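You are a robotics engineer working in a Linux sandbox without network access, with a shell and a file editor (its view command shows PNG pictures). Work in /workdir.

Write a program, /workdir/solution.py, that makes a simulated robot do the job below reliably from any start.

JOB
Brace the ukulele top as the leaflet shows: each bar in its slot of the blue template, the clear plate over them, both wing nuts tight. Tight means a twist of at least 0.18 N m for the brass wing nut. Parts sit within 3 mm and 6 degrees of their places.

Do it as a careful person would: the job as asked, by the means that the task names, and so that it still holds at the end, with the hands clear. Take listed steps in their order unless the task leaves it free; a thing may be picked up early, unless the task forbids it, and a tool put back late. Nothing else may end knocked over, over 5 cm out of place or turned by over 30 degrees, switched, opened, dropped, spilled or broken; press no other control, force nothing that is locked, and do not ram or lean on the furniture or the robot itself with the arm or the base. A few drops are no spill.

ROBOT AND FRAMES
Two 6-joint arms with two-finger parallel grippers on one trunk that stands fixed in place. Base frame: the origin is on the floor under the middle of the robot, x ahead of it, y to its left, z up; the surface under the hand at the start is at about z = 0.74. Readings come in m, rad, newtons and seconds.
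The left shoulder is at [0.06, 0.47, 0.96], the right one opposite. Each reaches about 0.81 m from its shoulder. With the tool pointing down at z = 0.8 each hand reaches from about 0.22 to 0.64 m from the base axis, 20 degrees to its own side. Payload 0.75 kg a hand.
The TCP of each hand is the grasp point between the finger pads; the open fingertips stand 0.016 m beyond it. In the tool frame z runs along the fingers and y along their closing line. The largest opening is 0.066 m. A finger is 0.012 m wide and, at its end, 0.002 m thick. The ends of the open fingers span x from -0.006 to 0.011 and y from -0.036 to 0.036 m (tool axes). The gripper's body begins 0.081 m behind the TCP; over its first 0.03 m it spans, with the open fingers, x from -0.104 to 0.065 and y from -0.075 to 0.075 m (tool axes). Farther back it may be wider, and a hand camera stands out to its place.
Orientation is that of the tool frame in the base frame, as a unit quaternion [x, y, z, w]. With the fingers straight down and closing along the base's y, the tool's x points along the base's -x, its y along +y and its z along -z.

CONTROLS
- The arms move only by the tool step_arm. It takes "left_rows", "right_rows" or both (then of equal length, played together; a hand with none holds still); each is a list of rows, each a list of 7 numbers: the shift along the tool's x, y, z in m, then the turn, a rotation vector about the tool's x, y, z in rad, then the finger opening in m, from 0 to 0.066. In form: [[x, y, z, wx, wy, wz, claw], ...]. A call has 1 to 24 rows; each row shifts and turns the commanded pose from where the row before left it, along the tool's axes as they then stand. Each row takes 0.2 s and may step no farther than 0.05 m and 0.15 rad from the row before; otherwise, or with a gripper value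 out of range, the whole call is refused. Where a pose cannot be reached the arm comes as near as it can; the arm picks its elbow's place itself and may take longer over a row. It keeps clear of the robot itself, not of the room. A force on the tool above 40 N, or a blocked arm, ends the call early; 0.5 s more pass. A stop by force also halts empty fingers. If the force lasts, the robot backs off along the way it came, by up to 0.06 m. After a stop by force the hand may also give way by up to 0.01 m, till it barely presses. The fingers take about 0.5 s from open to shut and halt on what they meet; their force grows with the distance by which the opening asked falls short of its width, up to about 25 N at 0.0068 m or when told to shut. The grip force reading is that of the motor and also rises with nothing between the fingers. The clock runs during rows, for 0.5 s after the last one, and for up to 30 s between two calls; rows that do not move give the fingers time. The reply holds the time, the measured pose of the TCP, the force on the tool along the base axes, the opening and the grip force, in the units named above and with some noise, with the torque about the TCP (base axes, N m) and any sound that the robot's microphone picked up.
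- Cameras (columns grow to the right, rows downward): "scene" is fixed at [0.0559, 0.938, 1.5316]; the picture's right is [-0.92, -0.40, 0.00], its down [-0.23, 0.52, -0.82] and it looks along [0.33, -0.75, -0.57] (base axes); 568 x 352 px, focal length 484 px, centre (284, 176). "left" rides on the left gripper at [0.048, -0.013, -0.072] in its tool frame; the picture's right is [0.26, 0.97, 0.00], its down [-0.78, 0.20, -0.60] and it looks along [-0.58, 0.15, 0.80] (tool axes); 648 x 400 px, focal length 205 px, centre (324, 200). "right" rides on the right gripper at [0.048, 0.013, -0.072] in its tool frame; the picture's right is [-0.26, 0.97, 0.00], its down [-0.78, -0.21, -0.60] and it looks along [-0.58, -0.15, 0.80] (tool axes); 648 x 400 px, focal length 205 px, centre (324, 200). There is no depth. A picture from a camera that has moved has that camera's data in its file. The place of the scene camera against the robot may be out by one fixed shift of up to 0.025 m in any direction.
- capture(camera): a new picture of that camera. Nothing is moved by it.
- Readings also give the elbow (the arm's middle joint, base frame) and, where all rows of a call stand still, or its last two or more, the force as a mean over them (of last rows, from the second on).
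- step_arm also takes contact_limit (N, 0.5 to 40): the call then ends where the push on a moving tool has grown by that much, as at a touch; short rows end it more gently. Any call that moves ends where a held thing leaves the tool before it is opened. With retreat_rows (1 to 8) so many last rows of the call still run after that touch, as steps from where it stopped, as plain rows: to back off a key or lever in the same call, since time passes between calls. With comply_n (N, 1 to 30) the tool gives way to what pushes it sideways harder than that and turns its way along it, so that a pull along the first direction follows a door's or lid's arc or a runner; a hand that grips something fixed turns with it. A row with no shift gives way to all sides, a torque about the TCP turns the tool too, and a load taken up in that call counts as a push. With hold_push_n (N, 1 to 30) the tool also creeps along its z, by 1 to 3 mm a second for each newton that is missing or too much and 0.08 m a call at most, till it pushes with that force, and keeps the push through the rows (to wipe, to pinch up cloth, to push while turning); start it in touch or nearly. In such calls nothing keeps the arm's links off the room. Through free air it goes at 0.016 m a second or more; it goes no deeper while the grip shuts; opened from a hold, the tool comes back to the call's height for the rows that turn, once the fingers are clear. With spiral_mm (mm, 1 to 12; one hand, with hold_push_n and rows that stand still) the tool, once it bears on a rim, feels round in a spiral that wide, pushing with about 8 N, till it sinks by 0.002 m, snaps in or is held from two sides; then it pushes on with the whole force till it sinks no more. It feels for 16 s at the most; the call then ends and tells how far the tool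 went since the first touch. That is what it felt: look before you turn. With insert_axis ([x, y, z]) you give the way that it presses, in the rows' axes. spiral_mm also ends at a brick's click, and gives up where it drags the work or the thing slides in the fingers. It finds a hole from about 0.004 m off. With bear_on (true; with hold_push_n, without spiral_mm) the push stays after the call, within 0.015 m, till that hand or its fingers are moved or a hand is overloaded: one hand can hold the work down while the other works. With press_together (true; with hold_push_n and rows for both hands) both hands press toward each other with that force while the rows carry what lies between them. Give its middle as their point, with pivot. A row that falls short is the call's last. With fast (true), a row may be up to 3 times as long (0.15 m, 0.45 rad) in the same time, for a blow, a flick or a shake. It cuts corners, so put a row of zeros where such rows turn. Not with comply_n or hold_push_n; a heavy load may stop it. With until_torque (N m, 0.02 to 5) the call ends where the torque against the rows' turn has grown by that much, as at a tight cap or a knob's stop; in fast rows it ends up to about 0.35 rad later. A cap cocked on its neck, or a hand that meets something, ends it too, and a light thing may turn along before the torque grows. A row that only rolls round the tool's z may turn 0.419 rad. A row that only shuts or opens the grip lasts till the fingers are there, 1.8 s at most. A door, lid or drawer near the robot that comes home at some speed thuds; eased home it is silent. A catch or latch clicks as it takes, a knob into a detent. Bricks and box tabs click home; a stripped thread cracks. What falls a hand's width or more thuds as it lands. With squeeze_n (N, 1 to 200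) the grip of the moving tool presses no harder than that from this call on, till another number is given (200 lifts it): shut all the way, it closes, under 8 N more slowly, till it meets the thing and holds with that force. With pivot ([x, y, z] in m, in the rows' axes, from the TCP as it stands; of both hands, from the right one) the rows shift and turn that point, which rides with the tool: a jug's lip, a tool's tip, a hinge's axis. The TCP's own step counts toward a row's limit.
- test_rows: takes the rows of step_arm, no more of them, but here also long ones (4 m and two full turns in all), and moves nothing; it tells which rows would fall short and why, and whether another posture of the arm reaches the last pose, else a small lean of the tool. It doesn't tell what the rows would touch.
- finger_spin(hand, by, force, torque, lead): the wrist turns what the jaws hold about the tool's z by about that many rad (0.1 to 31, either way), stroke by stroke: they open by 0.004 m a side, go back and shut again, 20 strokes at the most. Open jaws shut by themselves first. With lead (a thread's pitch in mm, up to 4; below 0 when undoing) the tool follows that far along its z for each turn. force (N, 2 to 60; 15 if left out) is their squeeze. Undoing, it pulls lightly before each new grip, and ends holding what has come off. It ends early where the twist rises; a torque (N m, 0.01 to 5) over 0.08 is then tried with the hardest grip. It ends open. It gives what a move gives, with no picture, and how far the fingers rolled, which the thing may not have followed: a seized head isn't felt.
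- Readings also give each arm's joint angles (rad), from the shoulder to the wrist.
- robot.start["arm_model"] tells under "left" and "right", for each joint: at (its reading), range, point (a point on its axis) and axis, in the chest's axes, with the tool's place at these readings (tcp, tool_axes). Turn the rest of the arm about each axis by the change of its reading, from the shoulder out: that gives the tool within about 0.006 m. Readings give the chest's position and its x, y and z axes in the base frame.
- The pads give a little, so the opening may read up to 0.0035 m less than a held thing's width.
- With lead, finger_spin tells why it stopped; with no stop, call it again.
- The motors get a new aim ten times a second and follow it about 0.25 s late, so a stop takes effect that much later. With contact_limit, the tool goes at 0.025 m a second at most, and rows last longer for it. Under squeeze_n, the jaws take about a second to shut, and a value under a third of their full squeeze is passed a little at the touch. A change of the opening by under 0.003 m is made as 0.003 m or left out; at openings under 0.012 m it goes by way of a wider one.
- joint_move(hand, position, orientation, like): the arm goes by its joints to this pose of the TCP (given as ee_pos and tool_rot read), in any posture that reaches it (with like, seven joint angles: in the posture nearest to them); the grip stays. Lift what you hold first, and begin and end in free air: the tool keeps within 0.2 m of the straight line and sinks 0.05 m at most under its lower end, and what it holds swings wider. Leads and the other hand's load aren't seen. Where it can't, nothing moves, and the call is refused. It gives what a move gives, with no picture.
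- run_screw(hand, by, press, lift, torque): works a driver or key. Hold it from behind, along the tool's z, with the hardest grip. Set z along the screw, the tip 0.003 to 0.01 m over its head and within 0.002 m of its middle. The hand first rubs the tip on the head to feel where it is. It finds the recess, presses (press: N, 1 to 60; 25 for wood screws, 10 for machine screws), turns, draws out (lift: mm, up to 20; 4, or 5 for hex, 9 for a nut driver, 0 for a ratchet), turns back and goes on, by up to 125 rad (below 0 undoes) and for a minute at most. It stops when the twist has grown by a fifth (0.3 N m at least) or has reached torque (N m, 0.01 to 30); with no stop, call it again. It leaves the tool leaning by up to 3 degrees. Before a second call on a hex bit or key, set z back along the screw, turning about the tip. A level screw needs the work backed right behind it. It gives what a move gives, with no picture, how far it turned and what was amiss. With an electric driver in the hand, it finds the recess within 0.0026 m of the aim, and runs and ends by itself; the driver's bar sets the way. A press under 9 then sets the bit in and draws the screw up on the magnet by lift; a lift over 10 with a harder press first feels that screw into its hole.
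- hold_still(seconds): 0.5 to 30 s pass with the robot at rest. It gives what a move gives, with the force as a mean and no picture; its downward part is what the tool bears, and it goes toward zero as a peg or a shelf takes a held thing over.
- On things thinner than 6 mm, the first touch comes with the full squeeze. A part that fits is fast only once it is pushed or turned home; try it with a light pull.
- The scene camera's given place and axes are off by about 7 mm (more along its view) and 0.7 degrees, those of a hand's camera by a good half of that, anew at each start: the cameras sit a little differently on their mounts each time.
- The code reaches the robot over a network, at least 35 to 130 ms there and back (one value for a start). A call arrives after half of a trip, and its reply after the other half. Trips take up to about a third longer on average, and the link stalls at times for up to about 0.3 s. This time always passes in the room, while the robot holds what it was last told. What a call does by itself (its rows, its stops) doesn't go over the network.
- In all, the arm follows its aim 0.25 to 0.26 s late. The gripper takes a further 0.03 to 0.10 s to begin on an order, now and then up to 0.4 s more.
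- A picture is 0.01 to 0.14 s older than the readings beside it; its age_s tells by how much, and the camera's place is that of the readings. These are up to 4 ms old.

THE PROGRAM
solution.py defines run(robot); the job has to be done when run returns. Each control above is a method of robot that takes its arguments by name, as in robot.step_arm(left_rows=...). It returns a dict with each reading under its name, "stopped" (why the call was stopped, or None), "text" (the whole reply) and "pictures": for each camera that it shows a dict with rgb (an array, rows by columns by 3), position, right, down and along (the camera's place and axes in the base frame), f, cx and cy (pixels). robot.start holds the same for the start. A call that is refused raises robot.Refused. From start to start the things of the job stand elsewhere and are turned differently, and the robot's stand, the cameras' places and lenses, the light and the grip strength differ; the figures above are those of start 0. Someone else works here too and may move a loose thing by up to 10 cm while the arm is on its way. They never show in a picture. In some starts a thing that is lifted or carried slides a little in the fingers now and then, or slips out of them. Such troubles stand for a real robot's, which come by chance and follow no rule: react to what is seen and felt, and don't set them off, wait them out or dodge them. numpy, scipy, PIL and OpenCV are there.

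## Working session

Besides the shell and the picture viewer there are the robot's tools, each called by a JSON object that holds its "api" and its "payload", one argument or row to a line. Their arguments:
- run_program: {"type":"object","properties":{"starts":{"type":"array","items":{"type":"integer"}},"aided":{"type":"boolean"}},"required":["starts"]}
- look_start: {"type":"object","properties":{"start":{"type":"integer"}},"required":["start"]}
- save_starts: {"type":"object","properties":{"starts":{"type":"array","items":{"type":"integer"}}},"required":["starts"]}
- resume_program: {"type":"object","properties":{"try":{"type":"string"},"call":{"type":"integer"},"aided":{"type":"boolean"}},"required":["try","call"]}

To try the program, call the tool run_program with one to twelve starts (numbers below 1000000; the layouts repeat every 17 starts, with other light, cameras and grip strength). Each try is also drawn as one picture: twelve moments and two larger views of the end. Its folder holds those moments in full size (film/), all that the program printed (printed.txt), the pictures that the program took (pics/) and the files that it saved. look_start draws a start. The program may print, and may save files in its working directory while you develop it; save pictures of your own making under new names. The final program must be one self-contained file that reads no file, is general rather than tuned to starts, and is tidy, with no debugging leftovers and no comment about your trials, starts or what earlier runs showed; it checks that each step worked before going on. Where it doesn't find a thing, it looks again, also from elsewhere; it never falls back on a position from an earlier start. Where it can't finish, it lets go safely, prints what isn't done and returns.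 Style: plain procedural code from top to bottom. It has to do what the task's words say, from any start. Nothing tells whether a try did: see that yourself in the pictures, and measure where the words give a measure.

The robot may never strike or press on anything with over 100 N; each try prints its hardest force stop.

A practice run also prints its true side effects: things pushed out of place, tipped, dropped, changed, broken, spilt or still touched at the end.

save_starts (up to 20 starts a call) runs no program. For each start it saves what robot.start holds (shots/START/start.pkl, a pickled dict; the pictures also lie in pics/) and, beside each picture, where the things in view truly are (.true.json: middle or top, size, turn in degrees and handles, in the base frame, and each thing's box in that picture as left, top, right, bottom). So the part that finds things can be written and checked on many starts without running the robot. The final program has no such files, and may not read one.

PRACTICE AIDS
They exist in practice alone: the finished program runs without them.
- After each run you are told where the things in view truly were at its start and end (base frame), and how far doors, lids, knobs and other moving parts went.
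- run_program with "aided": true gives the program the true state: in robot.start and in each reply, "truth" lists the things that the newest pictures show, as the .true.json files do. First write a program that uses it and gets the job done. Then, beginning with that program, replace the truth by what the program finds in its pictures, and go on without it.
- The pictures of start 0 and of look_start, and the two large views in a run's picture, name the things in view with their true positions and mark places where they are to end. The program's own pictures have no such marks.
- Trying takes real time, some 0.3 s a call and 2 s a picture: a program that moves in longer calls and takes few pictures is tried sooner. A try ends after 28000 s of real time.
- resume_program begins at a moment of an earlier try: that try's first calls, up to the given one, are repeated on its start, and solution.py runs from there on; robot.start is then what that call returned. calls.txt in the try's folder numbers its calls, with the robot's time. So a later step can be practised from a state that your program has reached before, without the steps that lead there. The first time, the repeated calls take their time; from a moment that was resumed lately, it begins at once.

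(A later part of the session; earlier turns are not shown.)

```bash
cd /workdir; cat src/15_room.py src/20_sight.py
```

```text
# ---------------------------------------------------------------- room to move

BOARD_TOP, BASE_TOP, TEMPLATE_TOP, STUD_TOP = 7 * MM, 27 * MM, 34 * MM, 67 * MM
STUD_Y = 0.146
DECK_EDGE, SHOULDER_RADIUS = np.array([0.17, 0.83]), 0.127          # x and z in the base frame
BOTTLE_ROW = {"wax bottle": -0.03, "oil bottle": 0.045, "cleaner bottle": 0.115, "polish bottle": 0.19}
HERE = (np.zeros(3), np.eye(3))


def solid(corners, pose=HERE, round_=False):
    """An obstacle: the box, or upright cylinder, that holds these points of a posed body."""
    low, high = corners.min(0), corners.max(0)
    return carry(pose, (low + high) / 2), pose[1], (high - low) / 2, round_


def supports():
    """The flat tops that a part may lie on: bench, board, the jig's base, its template, the plate."""
    found = [solid(block((-137, 900), (-900, 900), (-200, 0))), solid(block((-110, 230), (-240, 300), (-50, 7)))]
    found += [solid(block(*extent), JOB["place"]) for extent in (
        ((-100, 100), (-162, 162), (0, 27)), ((-65, 65), (-125, 124), (0, 34)), ((-87, 87), (12, 100), (0, 34)))]
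    return found + [solid(PLATE_SHEET, thing["pose"]) for thing in JOB["things"] if thing["kind"] == "plate" and not thing["hand"]]


def ground(points):
    """The height of what lies under these points."""
    height = np.zeros(points.shape[:-1])
    for middle, axes, half, _ in supports():
        inside = np.all(abs((points - middle) * [1, 1, 0] @ axes)[..., :2] < half[:2], -1)
        height = np.maximum(height, inside * (middle[2] + half[2]))
    return height


def clutter(skip=None):
    """The studs, what stands around the board, and the parts that lie about."""
    found = [solid(cylinder(3, (0, 67)) + [0, y, 0], JOB["place"], True) for y in (-STUD_Y, STUD_Y)]
    found += [solid(block((0, 100), (-180, 243), (0, 290)), (np.array([0.239, 0, 0]), about_y(20 * DEG))),
              solid(block((-100, 170), (-490, -280), (0, 31))), solid(block((170, 300), (-450, -300), (0, 50))),
              solid(block((-60, 600), (415, 900), (0, 105))), solid(block((130, 600), (440, 900), (0, 430)))]
    found += [solid(part, bottle["pose"], True) for bottle in JOB["bottles"] for part in SHAPES[bottle["kind"]]
              if bottle is not skip and not bottle["hand"]]
    return found + [solid(np.vstack(SHAPES[thing["kind"]]), thing["pose"]) for thing in JOB["things"]
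                    if thing is not skip and not thing["hand"]]


def hand_solids(pose, gap):
    return [solid(part, pose) for part in both_fingers(FINGER, gap) + GRIPPER]


def obstacles(hand=None):
    """All that is in a hand's way: with the rest, the other hand and its load."""
    found = supports() + clutter()
    if hand:
        load = load_of(OTHER[hand])
        found += hand_solids(tool(OTHER[hand]), ARM[OTHER[hand]]["gap"])
        found += [solid(bulk_of(load["kind"]), pose_of(load))] if load else []
    return found


def pose_of(thing):
    return compose(tool(thing["hand"]), invert(thing["grip"])) if thing["hand"] else thing["pose"]


def distances(points, solids):
    """Distance from each point to the nearest obstacle, below zero inside it."""
    nearest = np.full(len(points), 0.05)
    low, high = points.min(0), points.max(0)
    for middle, axes, half, round_ in solids:
        reach = abs(axes) @ half + 0.05
        if np.all(middle - reach < high) and np.all(middle + reach > low):
            out = abs((points - middle) @ axes)
            out = np.c_[norm(out[:, :2]), out[:, 2]] - half[1:] if round_ else out - half
            nearest = np.minimum(nearest, norm(np.maximum(out, 0)) + np.minimum(out.max(1), 0))
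    return nearest


def hand_points(opening, thing=None):
    """Points of a gripper and of what it holds, in the tool frame, with the margin that each needs."""
    points = np.vstack(both_fingers([FINGER_POINTS], opening) + [GRIPPER_POINTS])
    margins = 1 * MM + 0.06 * np.minimum(TIP[2] - points[:, 2], 0.1)
    if thing is None:
        return points, margins
    size = HALF[thing["kind"]] / MM
    load = fill(PLATE_SHEET if thing["kind"] == "plate" else block(*np.c_[-size, size]), 14 * MM)
    return np.vstack([points, carry(invert(thing["grip"]), load)]), np.r_[margins, np.zeros(len(load))]


def body_room(hand, q, opening):
    """How much room a hand has to spare toward the robot's own deck and shoulder."""
    pose = forward(hand, q)
    if pose[0][0] > 0.42:
        return 0.05
    points = hand_points(opening)[0]
    at = carry(pose, points)
    deck = norm(np.maximum(at[:, ::2] - DECK_EDGE, 0)) - np.where(points[:, 2] > -0.07, 9 * MM, 18 * MM)
    return min(deck.min(), norm((at - shoulder(hand))[:, :2]).min() - SHOULDER_RADIUS)


def strain(hand, pose, opening=0.025):
    """How awkward a pose is for an arm, the more so near one that it has failed to take;
    infinite where it is out of reach."""
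    q = joints_for(hand, pose)
    spare = np.minimum(q - JOINT_LOW, JOINT_HIGH - q)
    if spare.min() < 0 or body_room(hand, q, opening) < 0:
        return np.inf
    return float(np.exp(-spare / 0.12).sum() + 0.1 * q[3] ** 2) + 10 * sum(abs(q - other).max() < 0.15 for other in ARM[hand]["barred"])


def reachable(hand, pose, opening=0.025):
    return strain(hand, pose, opening) < 10


def clearance(pose, cloud, solids):
    return float((distances(carry(pose, cloud[0]), solids) - cloud[1]).min())


def load_of(hand):
    return next((thing for thing in JOB["things"] + JOB["bottles"] if thing["hand"] == hand), None)


def joint_path(corners, speed):
    path, limits = [], speed * np.array([0.075, 0.075, 0.1, 0.12, 0.12, 0.13])
    for a, b in zip(corners, corners[1:]):
        count = int(np.ceil((abs(b - a) / limits).max() - 1e-6))
        path += [a + (b - a) * (i + 1) / count for i in range(count)]
    return path or [corners[-1]]


def detours(hand, start, end):
    """Lists of poses by way of which a hand may go from start to end: the plain ones first, then some at random."""
    def above(pose, height, shift):
        return shifted(pose, max(height - pose[0][2], 0) * UP + shift)

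    for height, retreat in [(0, 0), (0.09, 0), (0.13, 0), (0.17, 0), (0.15, 0.05), (0.15, -0.05), (0.22, 0), (0.2, 0.1), (0.26, 0.12)]:
        yield [above(pose, height, -retreat * unit(from_shoulder(hand, pose[0]) * [1, 1, 0])) for pose in (start, end)]
    chance = JOB["chance"]
    for _ in range(120):
        middle = nudged(start, chance.uniform(0.2, 0.8) * difference(end, start))
        yield [above(pose, chance.uniform(0.1, 0.24), chance.normal(0, spread, 3) * [1, 1, 0])
               for pose, spread in ((start, 0.025), (middle, 0.08), (end, 0.025))]


def travel(hand, pose, opening=None):
    """Take the hand to a pose by the lowest way that keeps clear of everything."""
    gap = max(ARM[hand]["gap"], opening or 0)
    load, ends, solids = load_of(hand), (aim_of(hand), pose), obstacles(hand)
    cloud = hand_points(gap, load)
    rooms = [clearance(end, cloud, solids) for end in ends]
    best = (-0.018, None)
    for count, vias in enumerate(detours(hand, *ends)):
        corners = [ARM[hand]["goal"]] + [np.clip(joints_for(hand, via), JOINT_LOW, JOINT_HIGH) for via in vias] + [joints_for(hand, pose)]
        spare = 0.0
        for q in joint_path(corners, 0.5):
            at = tool_at(hand, q)
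            need = min([0.02] + [room - 2 * MM + 0.15 * norm(difference(at, end) * [1, 1, 1, 0.1, 0.1, 0.1]) for room, end in zip(rooms, ends)])
            spare = min(spare, clearance(at, cloud, solids) - need, body_room(hand, q, gap) + 2 * MM)
            if spare < best[0]:
                break
        if spare > best[0]:
            best = spare, corners
        if best[0] >= -max(0, count - 7) * 0.1 * MM:
            break
    if count > 8:
        log("  detour", count, best[0] * 1000, show(ends[0]), show(ends[1]), np.array(rooms) * 1000)
    if best[1] is None:
        ARM[hand]["barred"].append(corners[-1])
        raise Setback(f"there is no clear way for the {hand} hand")
    follow(hand, joint_path(best[1], 0.4 if load and load["kind"] == "plate" else 1.0), opening, rest=1)


def rest_pose(hand):
    """Where a hand waits, in the base frame."""
    return np.array([0.27, 0.44 * SIDE[hand], 1.0]), DOWN


def park(hand):
    """Take the hand out of the other's way."""
    pose = compose(invert(JOB["jig"]), rest_pose(hand))
    if norm(tool(hand)[0] - pose[0]) > 0.04:
        travel(hand, pose)
    if not ARM[hand]["squared"]:
        square_up(hand)


# ---------------------------------------------------------------- the jig, and seeing it

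BASE_SIZE = (0.200, 0.324)
# Slots: kind of bar, middle x and y in mm, direction in degrees, length and width in mm.
SLOTS = [("long cross bar", 0, -92.2, 0, 109.4, 10.2), ("short cross bar", 0, -18.2, 0, 85.4, 10.2),
         ("long brace", 0, 43.3, 90, 89.0, 8.2), ("long brace", 30.9, 42.3, 80, 89.0, 8.2),
         ("long brace", -30.9, 42.3, 100, 89.0, 8.2),
         ("short brace", 27.0, 105.7, -20, 43.3, 8.2), ("short brace", -27.0, 105.7, 20, 43.3, 8.2)]
SOUND_HOLE = (-55.2, 24.8)                  # y and radius in mm
# Distance of the template's outline from the middle in mm, every 7.5 degrees from -y round to +y.
OUTLINE = [125.4, 125.5, 125.6, 123.5, 116.4, 104.4, 87.9, 72.2, 62.8, 58.3, 57.2, 58.2, 61.5,
           67.2, 75.9, 86.9, 99.1, 109.8, 117.8, 122.3, 124.6, 125.2, 124.8, 124.0, 123.6]


def rectangle_edges(x, y, heading, length, width, spacing):
    """Points along a rectangle, with their outward normals."""
    points, normals = [], []
    for quarter, (half, across) in enumerate([(length / 2, width / 2), (width / 2, length / 2)] * 2):
        axes = about_z(heading + quarter * np.pi / 2)
        span = max(across - 3 * MM, 0.2 * across)
        for t in np.linspace(-span, span, max(2, int(2 * span / spacing) + 1)):
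            points.append(np.array([x, y, 0]) + axes @ [half, t, 0])
            normals.append(axes[:, 0])
    return np.array(points), np.array(normals)


def jig_edges():
    """Edge points, normals (out of the blue, or of the base) and owner: a slot's number,
    -1 for the template's other edges, -2 for the base."""
    parts = []
    for number, (_, x, y, heading, length, width) in enumerate(SLOTS):
        points, normals = rectangle_edges(x * MM, y * MM, heading * DEG, length * MM, width * MM, 6 * MM)
        parts.append((points + TEMPLATE_TOP * UP, -normals, number))
    a = np.arange(0, 360, 12) * DEG
    ray = np.c_[np.cos(a), np.sin(a), 0 * a]
    parts.append((ray * SOUND_HOLE[1] * MM + [0, SOUND_HOLE[0] * MM, TEMPLATE_TOP], -ray, -1))
    radius = CubicSpline(np.linspace(-90, 90, len(OUTLINE)) * DEG, np.array(OUTLINE) * MM, bc_type="clamped")
    a = np.arange(-88.75, 90, 2.5) * DEG
    ray = np.c_[np.cos(a), np.sin(a), 0 * a]
    normals = unit(ray * radius(a)[:, None] - np.cross(UP, ray) * radius(a, 1)[:, None])
    for mirror in ([1, 1, 1], [-1, 1, 1]):
        parts.append((ray * radius(a)[:, None] * mirror + TEMPLATE_TOP * UP, normals * mirror, -1))
    points, normals = rectangle_edges(0, 0, 0, *BASE_SIZE, 8 * MM)
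    parts.append((points + BASE_TOP * UP, normals, -2))
    return (np.vstack([p for p, _, _ in parts]), np.vstack([n for _, n, _ in parts]),
            np.concatenate([[owner] * len(p) for p, _, owner in parts]))


JIG_POINTS, JIG_NORMALS, JIG_OWNER = jig_edges()


def project(view, points, camera=None):
    position, axes = camera or view["camera"]
    local = (points - position) @ axes
    return local[..., :2] / np.maximum(local[..., 2:], 1e-4) * view["f"] + view["centre"]


def rays(view, pixels):
    local = np.concatenate([(pixels - view["centre"]) / view["f"], np.ones(pixels.shape[:-1] + (1,))], -1)
    return local @ view["camera"][1].T


def sample(image, pixels, method=cv2.INTER_LINEAR):
    """The image's values at these pixel positions; zero outside it."""
    flat = np.clip(pixels, -9, 3000).astype(np.float32).reshape(-1, 2)
    padded = np.vstack([flat, np.zeros((-len(flat) % 512 or 512, 2), np.float32)]).reshape(-1, 512, 2)
    values = cv2.remap(np.asarray(image, np.float32), padded, None, method)
    return values.reshape((-1,) + image.shape[2:])[:len(flat)].reshape(pixels.shape[:-1] + image.shape[2:])


def level_grid(xs, ys, z):
    return np.stack([*np.meshgrid(xs, ys, indexing="ij"), np.full((len(xs), len(ys)), z)], -1)


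def picture_normals(view, points, tangents, outward):
    """Where edge points show in the picture, and the edges' outward normals there."""
    pixels = project(view, points)
    along = unit(project(view, points + 1e-4 * tangents) - pixels)
    normals = np.c_[along[:, 1], -along[:, 0]]
    sign = np.sign(((project(view, points + 1e-4 * outward) - pixels) * normals).sum(1))
    return pixels, normals * sign[:, None]


def peak(values, index):
    """Sub-sample position of each row's peak at the given index."""
    rows, index = np.arange(len(values)), np.clip(index, 1, values.shape[1] - 2)
    before, at, after = values[rows, index - 1], values[rows, index], values[rows, index + 1]
    return index + np.clip(0.5 * (before - after) / np.minimum(before - 2 * at + after, -1e-9), -0.5, 0.5)


def tones(colours):
    """Log red, green and blue, and glare. A tint is a set of weights on these."""
    return np.concatenate([np.log(colours + 12), np.clip((colours[..., 1:2] - 195) / 30, 0, 1)], -1)


def tint_gate(rise):
    """How well an edge suits a body, by how much the tint rises on leaving the body."""
    return np.clip(0.4 + rise / 0.25, 0.2, 1)


def find_edges(view, pixels, normals, tint, span):
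    """Look along each normal for a sharp edge across which the tint rises.
    Returns the edges' pixels and their merit, from 0 to 1."""
    steps = np.arange(-span - 3, span + 3.6, 1 / 3)
    spots = pixels[:, None] + normals[:, None] * steps[:, None]
    colours = np.maximum(sample(view["rgb"], spots, cv2.INTER_CUBIC), 0)
    slope = 3 * norm(ndimage.gaussian_filter1d(colours, 2, axis=1, order=1))
    shade = ndimage.uniform_filter1d((tones(colours) * tint[:, None]).sum(2), 5, axis=1)
    merit = slope / (slope + 0.06 * ndimage.uniform_filter1d(norm(colours), 15, axis=1) + 2.5)
    merit *= tint_gate(np.roll(shade, -9, 1) - np.roll(shade, 6, 1)) * (abs(steps) <= span)
    merit *= (slope >= np.roll(slope, 1, 1)) * (slope > np.roll(slope, -1, 1)) * (sample(view["clear"], spots) > 0.99)
    best = np.argmax(merit * np.exp(-0.35 * (steps / span) ** 2), 1)
    return pixels + normals * (steps[0] + peak(slope, best) / 3)[:, None], merit[np.arange(len(pixels)), best]


def robust_step(jacobian, misses, scale, stiffness, pull, trust=1.0):
    """The step that best removes the misses, with little heed to outliers. A prior of the given
    stiffness draws it toward pull. Returns it with its information matrix."""
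    step = np.zeros(jacobian.shape[1])
    for _ in range(5):
        weighted = jacobian * (trust / (scale ** 2 + (misses + jacobian @ step) ** 2))[:, None]
        information = weighted.T @ jacobian
        step = np.linalg.solve(information + stiffness, stiffness @ pull - weighted.T @ misses)
    return step, information


def edge_jacobian(view, points, normals, pivot):
    """How far edge points move along their picture normals when nudged about a pivot."""
    position, axes = view["camera"]
    local = (points - position) @ axes
    slope = np.c_[normals, -(normals * local[:, :2]).sum(1) / local[:, 2]] * view["f"] / local[:, 2:] @ axes.T
    return np.c_[slope, np.cross(points - pivot, slope)]


def track_jig(view, spans, spread):
    """Refine the view's camera pose on the jig's edges. Returns how many of them agree, what
    share of those in sight that is, and the information matrix."""
    start = view["camera"]
    stiffness = np.diag(1 / np.repeat(spread, 3) ** 2)
    for span in spans:
        position, axes = view["camera"]
        use = ((JIG_POINTS - position) @ axes[:, 2] > 0.02) & ~np.isin(JIG_OWNER, JOB["filled"])
        use &= (JIG_OWNER != -2) | (((position - JIG_POINTS) * JIG_NORMALS).sum(1) < 0)
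        use &= sample(view["clear"], project(view, JIG_POINTS)) > 0.99
        if use.sum() < 30:
            view["camera"] = start
            return 0, 0.0, np.zeros((6, 6))
        points, outward = JIG_POINTS[use], JIG_NORMALS[use]
        pixels, normals = picture_normals(view, points, np.cross(UP, outward), outward)
        tint = np.where((JIG_OWNER[use] == -2)[:, None], [-0.9, 0.9, 0, 0], [0.4, 0, -0.4, 0])
        found, strength = find_edges(view, pixels, normals, tint, span)
        seen = strength > 0.3
        misses = ((pixels - found) * normals).sum(1)[seen]
        jacobian = -edge_jacobian(view, points[seen], normals[seen], position)
        step, information = robust_step(jacobian, misses, max(0.35, span / 5), stiffness, difference(start, view["camera"]))
        view["camera"] = nudged(view["camera"], step)
    agree = int((abs(misses + jacobian @ step) < 0.7).sum())
    return agree, agree / use.sum(), information


def search_jig(view, reach):
    """Find the template within reach of the world's origin, for a roughly known camera pose."""
    cell = 2 * MM
    axis = np.arange(-reach - 0.16, reach + 0.16, cell)
    pixels = project(view, level_grid(axis, axis, TEMPLATE_TOP))
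    colours = sample(view["rgb"], pixels)
    warmth = np.log((colours[..., 0] + 12) / (colours[..., 2] + 12))
    valid = (sample(view["clear"], pixels) > 0.99) & (colours.max(2) > 30)
    slopes = [ndimage.gaussian_filter(warmth, 1.2, order=order) for order in ((1, 0), (0, 1))]
    gain = ndimage.binary_erosion(valid, iterations=2) / (np.hypot(*slopes) + 0.03)
    slopes = np.dstack([slope * gain for slope in slopes]).astype(np.float32)
    guesses = []
    for heading in np.arange(-30, 31, 4) * DEG:
        for scale in (0.95, 1.0, 1.05):
            blue, axes = JIG_OWNER > -2, about_z(heading)
            cells = np.round(scale * JIG_POINTS[blue] @ axes.T / cell).astype(int) + 80
            pattern = np.zeros((161, 161, 2), np.float32)
            pattern[cells[:, 0], cells[:, 1]] = (JIG_NORMALS[blue] @ axes.T)[:, :2]
            match = cv2.matchTemplate(slopes, pattern, cv2.TM_CCORR)
            i, j = np.unravel_index(match.argmax(), match.shape)
            guesses.append((match[i, j], heading, scale, np.array([axis[i + 80], axis[j + 80], TEMPLATE_TOP])))
    start, results = view["camera"], []
    for _, heading, scale, middle in sorted(guesses, key=lambda guess: -guess[0])[:4]:
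        back = about_z(-heading)
        view["camera"] = back @ (start[0] - middle) / scale + TEMPLATE_TOP * UP, back @ start[1]
        results.append((*track_jig(view, (8, 6, 6, 4, 4, 3, 2, 2), (0.03, 0.1)), view["camera"]))
    *best, view["camera"] = max(results, key=lambda result: result[0])
    return best


def camera_mount(hand, fit=None):
    return nudged(ARM[hand]["mount"], (ARM[hand]["fit"] if fit is None else fit)[MOUNT])


def camera_at(hand, q, fit=None):
    return compose(tool_at(hand, q, fit), camera_mount(hand, fit))


def calibrate(hand):
    """Fit the arm's errors to all its sightings of the jig and of its own fingertips."""
    arm = ARM[hand]

    def misses(scaled):
        fit = scaled * PRIOR
        parts = [weight @ difference(camera_at(hand, q, fit), seen) for q, seen, weight in arm["sightings"]]
        parts += [weight @ difference(camera_mount(hand, fit), seen) for seen, weight in arm["tips"]]
        return np.concatenate([scaled] + parts)

    arm["fit"] = least_squares(misses, arm["fit"] / PRIOR, loss="soft_l1", f_scale=2, max_nfev=8, xtol=1e-3).x * PRIOR


def make_view(hand, picture):
    """A hand camera's picture, with the camera's pose as the arm's readings give it."""
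    arm = ARM[hand]
    view = {"hand": hand, "rgb": np.asarray(picture["rgb"], np.uint8), "f": picture["f"], "q": arm["q"],
            "centre": np.array([picture["cx"], picture["cy"]]) - 0.5, "gap": arm["gap"],
            "camera": camera_at(hand, arm["q"])}
    other = both_fingers(FINGER, ARM[OTHER[hand]]["gap"]) + GRIPPER
    view["clear"] = clear_of_fingers(view) * (1 - mask_of(view, other, tool(OTHER[hand]), 3))
    return view


def look(hand):
    return make_view(hand, JOB["robot"].capture(camera=hand)["pictures"][hand])


def fix_on_jig(view, reach):
    """The camera's pose in the jig's frame and its information matrix, or None. The jig is
    searched for within reach if its edges are not where they were."""
    trial = {**view, "camera": compose(invert(JOB["place"]), view["camera"])}
    start = trial["camera"]
    agree, share, information = track_jig(trial, (6, 4, 3, 2, 2), (1.5 * MM, 0.25 * DEG))
    if (agree < 50 or share < 0.5) and reach:
        trial["camera"] = start
        agree, share, information = search_jig(trial, reach)
    return (trial["camera"], information) if agree >= 50 and share > 0.35 else None


def sight_jig(view, reach=0.03):
    """Where the jig stands as this hand sees it; None if it doesn't show. The jig lies loose
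    on the board, so its known place follows, and the view is tied to that place."""
    fix = fix_on_jig(view, reach)
    if fix is None:
        return None
    jig = compose(view["camera"], invert(fix[0]))
    place = jig[0] * [1, 1, 0], about_z(heading_of(jig))
    moved = compose(place, invert(JOB["place"]))
    for thing in JOB["things"]:
        if thing["done"]:
            thing["pose"] = compose(moved, thing["pose"])
    JOB["place"], view["camera"] = place, compose(place, fix[0])
    return jig


def on_jig(view):
    """A view with its camera's pose given in the frame of the jig as it now stands."""
    sight_jig(view)
    return {**view, "camera": compose(invert(JOB["place"]), view["camera"])}
```

```bash
cd /workdir; cat src/25_shape.py src/27_find.py
```

```text
def outline(view, parts, pose, spacing):
    """Points along the silhouette of a body of convex parts, about spacing pixels apart.
    Returns them with their pixels and their outward normals in the picture."""
    hulls = []
    for part in parts:
        corners = carry(pose, part)
        pixels = project(view, corners)
        order = cv2.convexHull(pixels.astype(np.float32), returnPoints=False)[:, 0]
        sides = np.roll(pixels[order], -1, 0) - pixels[order]
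        hulls.append((corners[order], pixels[order], norm(sides), unit(sides[:, ::-1] * [1, -1])))
    found = []
    for number, (corners, _, lengths, normals) in enumerate(hulls):
        ends = np.cumsum(np.minimum(lengths, 400))
        steps = np.arange(spacing / 2, ends[-1], spacing)
        side = np.searchsorted(ends, steps)
        back = (ends[side] - steps) / np.minimum(lengths[side], 400)
        points = np.roll(corners, -1, 0)[side] * (1 - back[:, None]) + corners[side] * back[:, None]
        pixels, free = project(view, points), np.ones(len(side), bool)
        for other, (_, starts, _, walls) in enumerate(hulls):
            if other != number:
                free &= (pixels @ walls.T - (starts * walls).sum(1)).max(1) > 0.5
        found.append(np.c_[points, pixels, normals[side]][free])
    found = np.vstack(found)
    return found[:, :3], found[:, 3:5], found[:, 5:]


def outline_weights(parts, pose, points):
    """Weights that make each end of a body count as much as its middle."""
    along = (points - pose[0]) @ pose[1][:, 0]
    group = np.digitize(along, np.array([-1, 1]) * abs(max(part[:, 0].max() for part in parts) - 13 * MM))
    return 1 / (np.bincount(group)[group] + 2.0)


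def fit_body(views, parts, pose, tint, spans, spread, slack=0.6 * MM, spacing=2.5):
    """Fit a body's silhouette to the edges in some views. spread is how far its pose may be out,
    as a matrix or along each axis; slack how far each camera may be.
    Returns the pose, the share of the outline in sight that agrees, and the information matrix."""
    start, count = pose, len(views)
    stiffness = np.eye(6 + 2 * count)
    stiffness[:6, :6] = np.linalg.inv(spread) if np.ndim(spread) == 2 else np.diag(1 / np.square(spread))
    stiffness[6:, 6:] /= (slack * views[0]["f"] / norm(pose[0] - views[0]["camera"][0]) + 1e-3) ** 2
    shifts = np.zeros(2 * count)
    for span in spans:
        found = [np.zeros((0, 11 + 2 * count))]
        for number, view in enumerate(views):
            points, pixels, normals = outline(view, parts, pose, spacing)
            pixels = pixels + shifts[2 * number:2 * number + 2]
            use = sample(view["clear"], pixels) > 0.99
            if use.any():
                points, pixels, normals = points[use], pixels[use], normals[use]
                edges, merit = find_edges(view, pixels, normals, np.tile(tint, (len(pixels), 1)), span)
                jacobian = np.c_[edge_jacobian(view, points, normals, pose[0]), np.zeros((len(points), 2 * count))]
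                jacobian[:, 6 + 2 * number:8 + 2 * number] = normals
                found.append(np.c_[points, merit, ((pixels - edges) * normals).sum(1), jacobian])
        found = np.vstack(found)
        points, merit, misses, rows = found[:, :3], found[:, 3], found[:, 4], found[:, 5:]
        if (merit > 0.15).sum() < 8:
            return start, 0.0, np.zeros((6, 6))
        trust = np.clip((merit - 0.1) / 0.35, 0, 1)
        step, information = robust_step(rows, misses, max(0.4, span / 5), stiffness, np.r_[difference(start, pose), -shifts], trust)
        weights = outline_weights(parts, pose, points)
        pose, shifts = nudged(pose, step[:6]), shifts + step[6:]
    return pose, (trust * np.exp(-((misses + rows @ step) / 0.9) ** 2)) @ weights / weights.sum(), information[:6, :6]


def smoothed(view):
    return cv2.GaussianBlur(np.float32(view["rgb"]), (0, 0), 1.0)


def edge_maps(view, tint):
    """The picture's edges, as vectors at twice their angle, and its tint."""
    smooth, ones = smoothed(view), np.ones(3, np.float32)
    down, right = np.gradient(smooth, axis=(0, 1))
    double = (right ** 2 - down ** 2) @ ones, 2 * (right * down) @ ones
    slope = np.sqrt(np.hypot(*double))
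    gain = 1 / (slope * (slope + 0.06 * np.sqrt(smooth ** 2 @ ones) + 2.5) + 1e-6)
    return np.dstack([part * gain for part in double]), tones(smooth) @ np.float32(tint)


def search_body(views, parts, poses, tint, shifts):
    """Try each pose at each shift. Returns (score, pose) for each pose's best shift, best first."""
    maps, results = [edge_maps(view, tint) for view in views], []
    for pose in poses:
        total, seen = 0.0, 1e-9
        for view, (edges, shade) in zip(views, maps):
            points, _, normals = outline(view, parts, pose, 3.5)
            pixels = project(view, points + shifts[:, None])
            clear, weights = sample(view["clear"], pixels), outline_weights(parts, pose, points)
            double = np.c_[normals[:, 0] ** 2 - normals[:, 1] ** 2, 2 * normals.prod(1)]
            gate = tint_gate(sample(shade, pixels + 3 * normals) - sample(shade, pixels - 2 * normals))
            total = total + ((sample(edges, pixels) * double).sum(2) * gate * clear) @ weights
            seen = seen + (0.8 * clear + 0.2) @ weights
        best = np.argmax(total / seen)
        results.append(((total / seen)[best], shifted(pose, shifts[best])))
    return sorted(results, key=lambda result: -result[0])


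def level_shifts(reach, step):
    axis = np.arange(-reach, reach + step / 2, step)
    return level_grid(axis, axis, 0.0).reshape(-1, 3)


def mask_of(view, parts, pose, margin):
    """1 where these convex parts cover the picture, or come within margin pixels of it."""
    mask = np.zeros(view["rgb"].shape[:2], np.uint8)
    for part in parts:
        corners = carry(pose, part)
        if ((corners - view["camera"][0]) @ view["camera"][1][:, 2]).min() > 0:
            pixels = np.clip(project(view, corners), -20000, 20000)
            cv2.fillConvexPoly(mask, cv2.convexHull(np.round(pixels).astype(np.int32)), 1)
    return cv2.dilate(mask, cv2.getStructuringElement(cv2.MORPH_ELLIPSE, (2 * margin + 1,) * 2))


def clear_of_fingers(view):
    own = {**view, "camera": camera_mount(view["hand"])}
    clear = 1 - mask_of(own, both_fingers([FINGER_END] + FINGER_ROOT, view["gap"]), HERE, 2)
    clear[:3] = clear[-3:] = clear[:, :3] = clear[:, -3:] = 0
    return clear


def find_fingertips(hand, views):
    """Tell from the fingertips' outline where the camera truly sits on the gripper."""
    arm = ARM[hand]
    mount, ends = arm["mount"], both_fingers([FINGER_END], views[0]["gap"])
    view = {**views[0], "rgb": np.max([view["rgb"] for view in views], 0), "camera": mount}
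    points, _, normals = outline(view, ends, HERE, 2)
    points, normals = points[points[:, 2] > -0.01], normals[points[:, 2] > -0.01]
    light = np.log(view["rgb"].sum(2) + 40.0)
    slopes = np.dstack([ndimage.gaussian_filter(light, 1.5, order=order) for order in ((0, 1), (1, 0))])
    slopes /= norm(slopes)[..., None] + 0.06
    axis = np.arange(-13.5, 14, 1.5) * MM
    shifts = np.stack(np.meshgrid(axis, axis, axis), -1).reshape(-1, 3)
    shift = shifts[(sample(slopes, project(view, points + shifts[:, None])) * normals).sum((1, 2)).argmax()]
    view["clear"] = mask_of(view, [points], (shift, np.eye(3)), 6)
    pose, share, information = fit_body([view], [end - mount[0] for end in ends], (mount[0] + shift, np.eye(3)),
                                           [0.33, 0.33, 0.33, 0], (4, 3, 2, 2), PRIOR[MOUNT], slack=0, spacing=2)
    if share > 0.4:
        seen = compose((mount[0], np.eye(3)), compose(invert(pose), mount))
        spread = 4 * np.linalg.inv(information + np.diag(1 / (9 * PRIOR[MOUNT] ** 2))) + np.diag([0.2 * MM] * 3 + [0] * 3) ** 2
        arm["tips"] = [(seen, np.linalg.cholesky(np.linalg.inv(spread)).T)]
    return share


# ---------------------------------------------------------------- finding the parts

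BENCH = ((-0.145, 0.36), (-0.29, 0.39))     # where parts may lie
PARTS = ["plate", "long cross bar", "short cross bar"] + ["long brace"] * 3 + ["short brace"] * 2 + ["wing nut"] * 2


def on_base(points):
    return abs(ground(points) - BASE_TOP) < MM


def tint_of(kind, point=None):
    """The tint under which a part's surroundings read higher than the part."""
    if kind == "wing nut":
        return np.array([-0.7, -0.3, 1, -0.6])
    if "brace" not in kind:
        return np.array([-1.5, 1, 0.5, 0])
    return np.array([1.5, -1, -0.5, 0] if point is not None and on_base(point) else [-1.5, 0.8, 0.5, -0.2])


def standout(views, grid, tint):
    """How far each point of a grid differs in warmth from its surroundings, in all views at once."""
    total, least, weight = np.zeros(grid.shape[:2]), np.ones(grid.shape[:2]), np.full(grid.shape[:2], 1e-3)
    either_way = on_base(grid)
    for view in views:
        pixels, ray = project(view, grid), view["camera"][0] - grid
        length = norm(ray)
        valid = (sample(view["clear"], pixels) > 0.99) & (ray[..., 2] > 0.45 * length) & (length < 0.36)
        if valid.any():
            shade = tones(sample(smoothed(view), pixels)) @ tint
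            shade = np.clip(np.where(valid, shade, np.median(shade[valid])) * 100 + 160, 0, 255).astype(np.uint8)
            warmer = cv2.medianBlur(shade, 23) - shade.astype(float)
            warmer = np.clip((np.where(either_way, abs(warmer), warmer) - 2) / 12, 0, 1)
            share = valid * (0.2 * ray[..., 2] / length ** 2) ** 2
            total, weight, least = total + share * warmer, weight + share, np.where(valid, np.minimum(least, warmer), least)
    image = total / weight * (0.6 + 0.4 * np.sqrt(least))
    rims = np.maximum(np.percentile(image, 45, axis=0)[None], np.percentile(image, 55, axis=1)[:, None])
    return ndimage.grey_closing(np.maximum(image - 1.2 * rims, 0), 4).astype(np.float32)


def patches(image, grid, kind):
    """Oblong patches of a part's size that stand out in an image: (spot, heading), strongest first."""
    length, width = (26 * MM, 12 * MM) if kind == "wing nut" else (2 * HALF[kind][0], max(2 * HALF[kind][1], 9 * MM))
    cell = grid[1, 0, 0] - grid[0, 0, 0]
    axis = np.arange(-int(length / 2 / cell) - 11, int(length / 2 / cell) + 12) * cell
    offsets, responses = level_grid(axis, axis, 0.0), []
    headings = np.arange(0, 180, 6 if length > 0.06 else 12) * DEG
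    for heading in headings:
        along, across, _ = np.moveaxis(offsets @ about_z(heading), -1, 0)
        zones = [(abs(along) < length / 2) & (abs(across) < width / 2),
                 (abs(along) < length / 2) & (abs(abs(across) - width / 2 - 7 * MM) < 3 * MM),
                 (abs(abs(along) - length / 2 - 8 * MM) < 5 * MM) & (abs(across) < width / 2)]
        kernel = sum(weight * zone / zone.sum() for weight, zone in zip((1, -0.7, -0.7), zones))
        responses.append(cv2.filter2D(image, -1, kernel.astype(np.float32), borderType=cv2.BORDER_CONSTANT))
    best, which = np.max(responses, 0), np.argmax(responses, 0)
    peaks = np.argwhere((best == ndimage.maximum_filter(best, 13)) & (best > 0.1))
    return [(grid[i, j], headings[which[i, j]]) for i, j in sorted(peaks, key=lambda peak: -best[tuple(peak)])]


def height_of(kind, axes):
    """How high a part's origin is over its lowest point when it is turned so."""
    return -(bulk_of(kind) @ axes[2]).min()


def resting(kind, spot, heading, roll=0.0):
    """The pose of a part that lies at this spot, propped up by any step under it."""
    along = np.linspace(-1, 1, 12) * HALF[kind][0]
    floor = ground(spot + along[:, None] * about_z(heading)[:, 0])
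    slopes = (floor[6:, None] - floor[:6]) / (along[6:, None] - along[:6])
    heights = floor[:6] - slopes * along[:6]
    best = np.argmax(heights)
    return (np.r_[spot[:2], heights.flat[best] + height_of(kind, about_x(roll))],
            about_z(heading) @ about_y(-np.arctan(slopes.flat[best])) @ about_x(roll))


def grounded(kind, pose):
    """A fitted pose, made exact where the part lies flat on a level top."""
    for roll in (0, 125, -125) if kind == "wing nut" else (0, 90, 180, 270):
        flat = resting(kind, pose[0], heading_of(pose), roll * DEG)
        sag = abs(spine(kind, flat) - spine(kind, pose))[:, 2].max()
        if abs(flat[1][2, 0]) < 1e-6 and sag < 3.5 * MM and norm(difference(flat, pose)[3:]) < (9 if kind == "wing nut" else 20) * DEG:
            return flat
    return pose


def guesses(kind, spot, heading):
    """The ways in which a part may lie about this spot and heading."""
    if kind == "wing nut":
        return [resting(kind, spot, swing * DEG, roll * DEG) for swing in range(0, 180, 20) for roll in (0, 90, -90, 125, -125)]
    swings = np.arange(-2, 3) * 2.5 * MM / HALF[kind][0]
    rolls = [0] if kind == "plate" else range(0, 360, 45)
    return [resting(kind, spot, heading + swing, roll * DEG) for swing in swings for roll in rolls]


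def spine(kind, pose):
    return carry(pose, np.outer(np.linspace(-1, 1, 11) * HALF[kind][0], [1, 0, 0]))


def best_views(views, points, count):
    """The nearest and fullest views of these points, from directions that differ."""
    views = [view for view in views if sample(view["clear"], project(view, points)).mean() > 0.6]
    rays, chosen = [view["camera"][0] - points.mean(0) for view in views], []
    ranges = [norm(ray) / sample(view["clear"], project(view, points)).mean() ** 2 for view, ray in zip(views, rays)]
    while len(chosen) < min(count, len(views)):
        costs = [far * (1 + sum(max(0.0, 0.5 - norm(unit(ray) - unit(rays[j]))) for j in chosen)) for far, ray in zip(ranges, rays)]
        chosen.append(min(set(range(len(views))) - set(chosen), key=costs.__getitem__))
    return [views[i] for i in chosen]


def spread_of(pose, shifts, turns):
    """The covariance of a pose that may be out by these mm along, and degrees about, its own axes."""
    axes = np.kron(np.eye(2), pose[1])
    return axes * np.r_[np.array(shifts) * MM, np.array(turns) * DEG] ** 2 @ axes.T


def tone_at(views, points):
    """The middle tones at these points, in each view that has them in sight."""
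    found = []
    for view in views:
        pixels = project(view, points)
        seen = sample(view["clear"], pixels) > 0.99
        found.append(np.median(tones(sample(view["rgb"], pixels[seen])), 0) if seen.any() else np.full(4, np.nan))
    return np.array(found)


def middle_of(values, otherwise):
    return np.median(values[np.isfinite(values)]) if np.isfinite(values).any() else otherwise


def doubt_of(views, kind, pose):
    """From 0 to 1: how far the colour belies the kind, or runs on past an end, as along a rim."""
    if kind == "wing nut":
        yellow = tone_at(views, carry(pose, cylinder(5.5, [-2]))) @ [0, 1, -1, 0.6]
        return np.clip((0.6 - middle_of(yellow, 1)) / 0.2, 0, 1)
    doubts = []
    for end in (1, -1):
        inner = tone_at(views, carry(pose, np.outer(np.linspace(0.2, 0.85, 6) * end * HALF[kind][0], [1, 0, 0])))
        past = tone_at(views, carry(pose, np.outer(end * (HALF[kind][0] + np.arange(5, 11) * MM), [1, 0, 0])))
        redness, step = middle_of(inner @ [1, -1, 0, 0], 0.3), middle_of(norm((inner - past)[:, :3]), 1)
        if "cross" in kind:
            doubts += [(0.33 - redness) / 0.08, (0.2 - step) / 0.1]
        else:
            doubts += [(redness - 0.3) / 0.08, (0.35 - step) / 0.2 * (kind != "plate")]
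    return np.clip(max(doubts), 0, 1)


def examine(views, kind, poses, reach=6 * MM):
    """The pose near one of those given at which a part best fits the views, and its share."""
    if not views:
        return poses[0], 0.0
    along, across = (np.arange(-end, end + MM, 1.5 * MM) for end in (reach * (4 if kind == "plate" else 1), reach))
    shifts = np.vstack([level_grid(along, across, z * MM).reshape(-1, 3) for z in (-3, 0, 3)]) @ about_z(heading_of(poses[0])).T
    tint, turns = tint_of(kind, poses[0][0]), {"wing nut": (12, 12, 12), "plate": (0.5, 2, 3)}.get(kind, (12, 5, 5))
    found = []
    for _, start in search_body(views, SHAPES[kind], poses, tint, shifts)[:4]:
        pose, share, _ = fit_body(views, SHAPES[kind], start, tint, (4, 3, 2, 2), spread_of(start, (4, 4, 3), turns))
        found.append((pose, share - 0.3 * doubt_of(views, kind, pose) - 0.05 * (pose[1][2, 2] < 0.9)))
    return max(found, key=lambda fit: fit[1])


def missing():
    known = [thing["kind"] for thing in JOB["things"]]
    return [kind for kind in dict.fromkeys(PARTS) if known.count(kind) < PARTS.count(kind)]


def overlaps(kind, pose):
    """True if a part at this pose would lie within something else, or where none was felt."""
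    return (np.mean(distances(spine(kind, pose), obstacles()) < 1.5 * MM) > 0.3
            or any(norm(pose[0] - spot) < 8 * MM for spot in JOB["barren"]))


def search_bench(views, least):
    """Add the missing parts that fit the views by at least this share to the known things."""
    for kind in missing():
        cell, rise = (3 * MM, 20 * MM) if kind == "plate" else (1.5 * MM, 6 * MM)
        grid = level_grid(np.arange(*BENCH[0], cell), np.arange(*BENCH[1], cell), 0.0)
        grid[..., 2] = ground(grid) + rise
        image = standout(views, grid, tint_of(kind))
        image *= distances(grid.reshape(-1, 3), obstacles()).reshape(image.shape) > 2 * MM
        for edge in carry(JOB["place"], JIG_POINTS):
            cv2.circle(image, [int(index) for index in (edge - grid[0, 0])[1::-1] / cell], 3, 0, -1)
        found = []
        for spot, heading in patches(image, grid, kind)[:20]:
            pose = resting(kind, spot, heading)
            near = best_views(views, spine(kind, pose), 3)
            if len(near) > 1 and not overlaps(kind, pose):
                found.append(examine(near, kind, guesses(kind, spot, heading), 4 * cell))
                log("candidate", kind, show(found[-1][0]), found[-1][1])
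                if found[-1][1] > 0.8:
                    enter(kind, *found.pop())
            if kind not in missing():
                break
        for pose, share in sorted(found, key=lambda fit: -fit[1]):
            if share > least + 0.1 * on_base(pose[0]):
                enter(kind, pose, share)


def enter(kind, pose, share):
    if kind in missing() and not overlaps(kind, pose):
        JOB["things"].append({"kind": kind, "pose": grounded(kind, pose), "share": share,
                              "hand": None, "grip": None, "done": False, "tries": 0})
```

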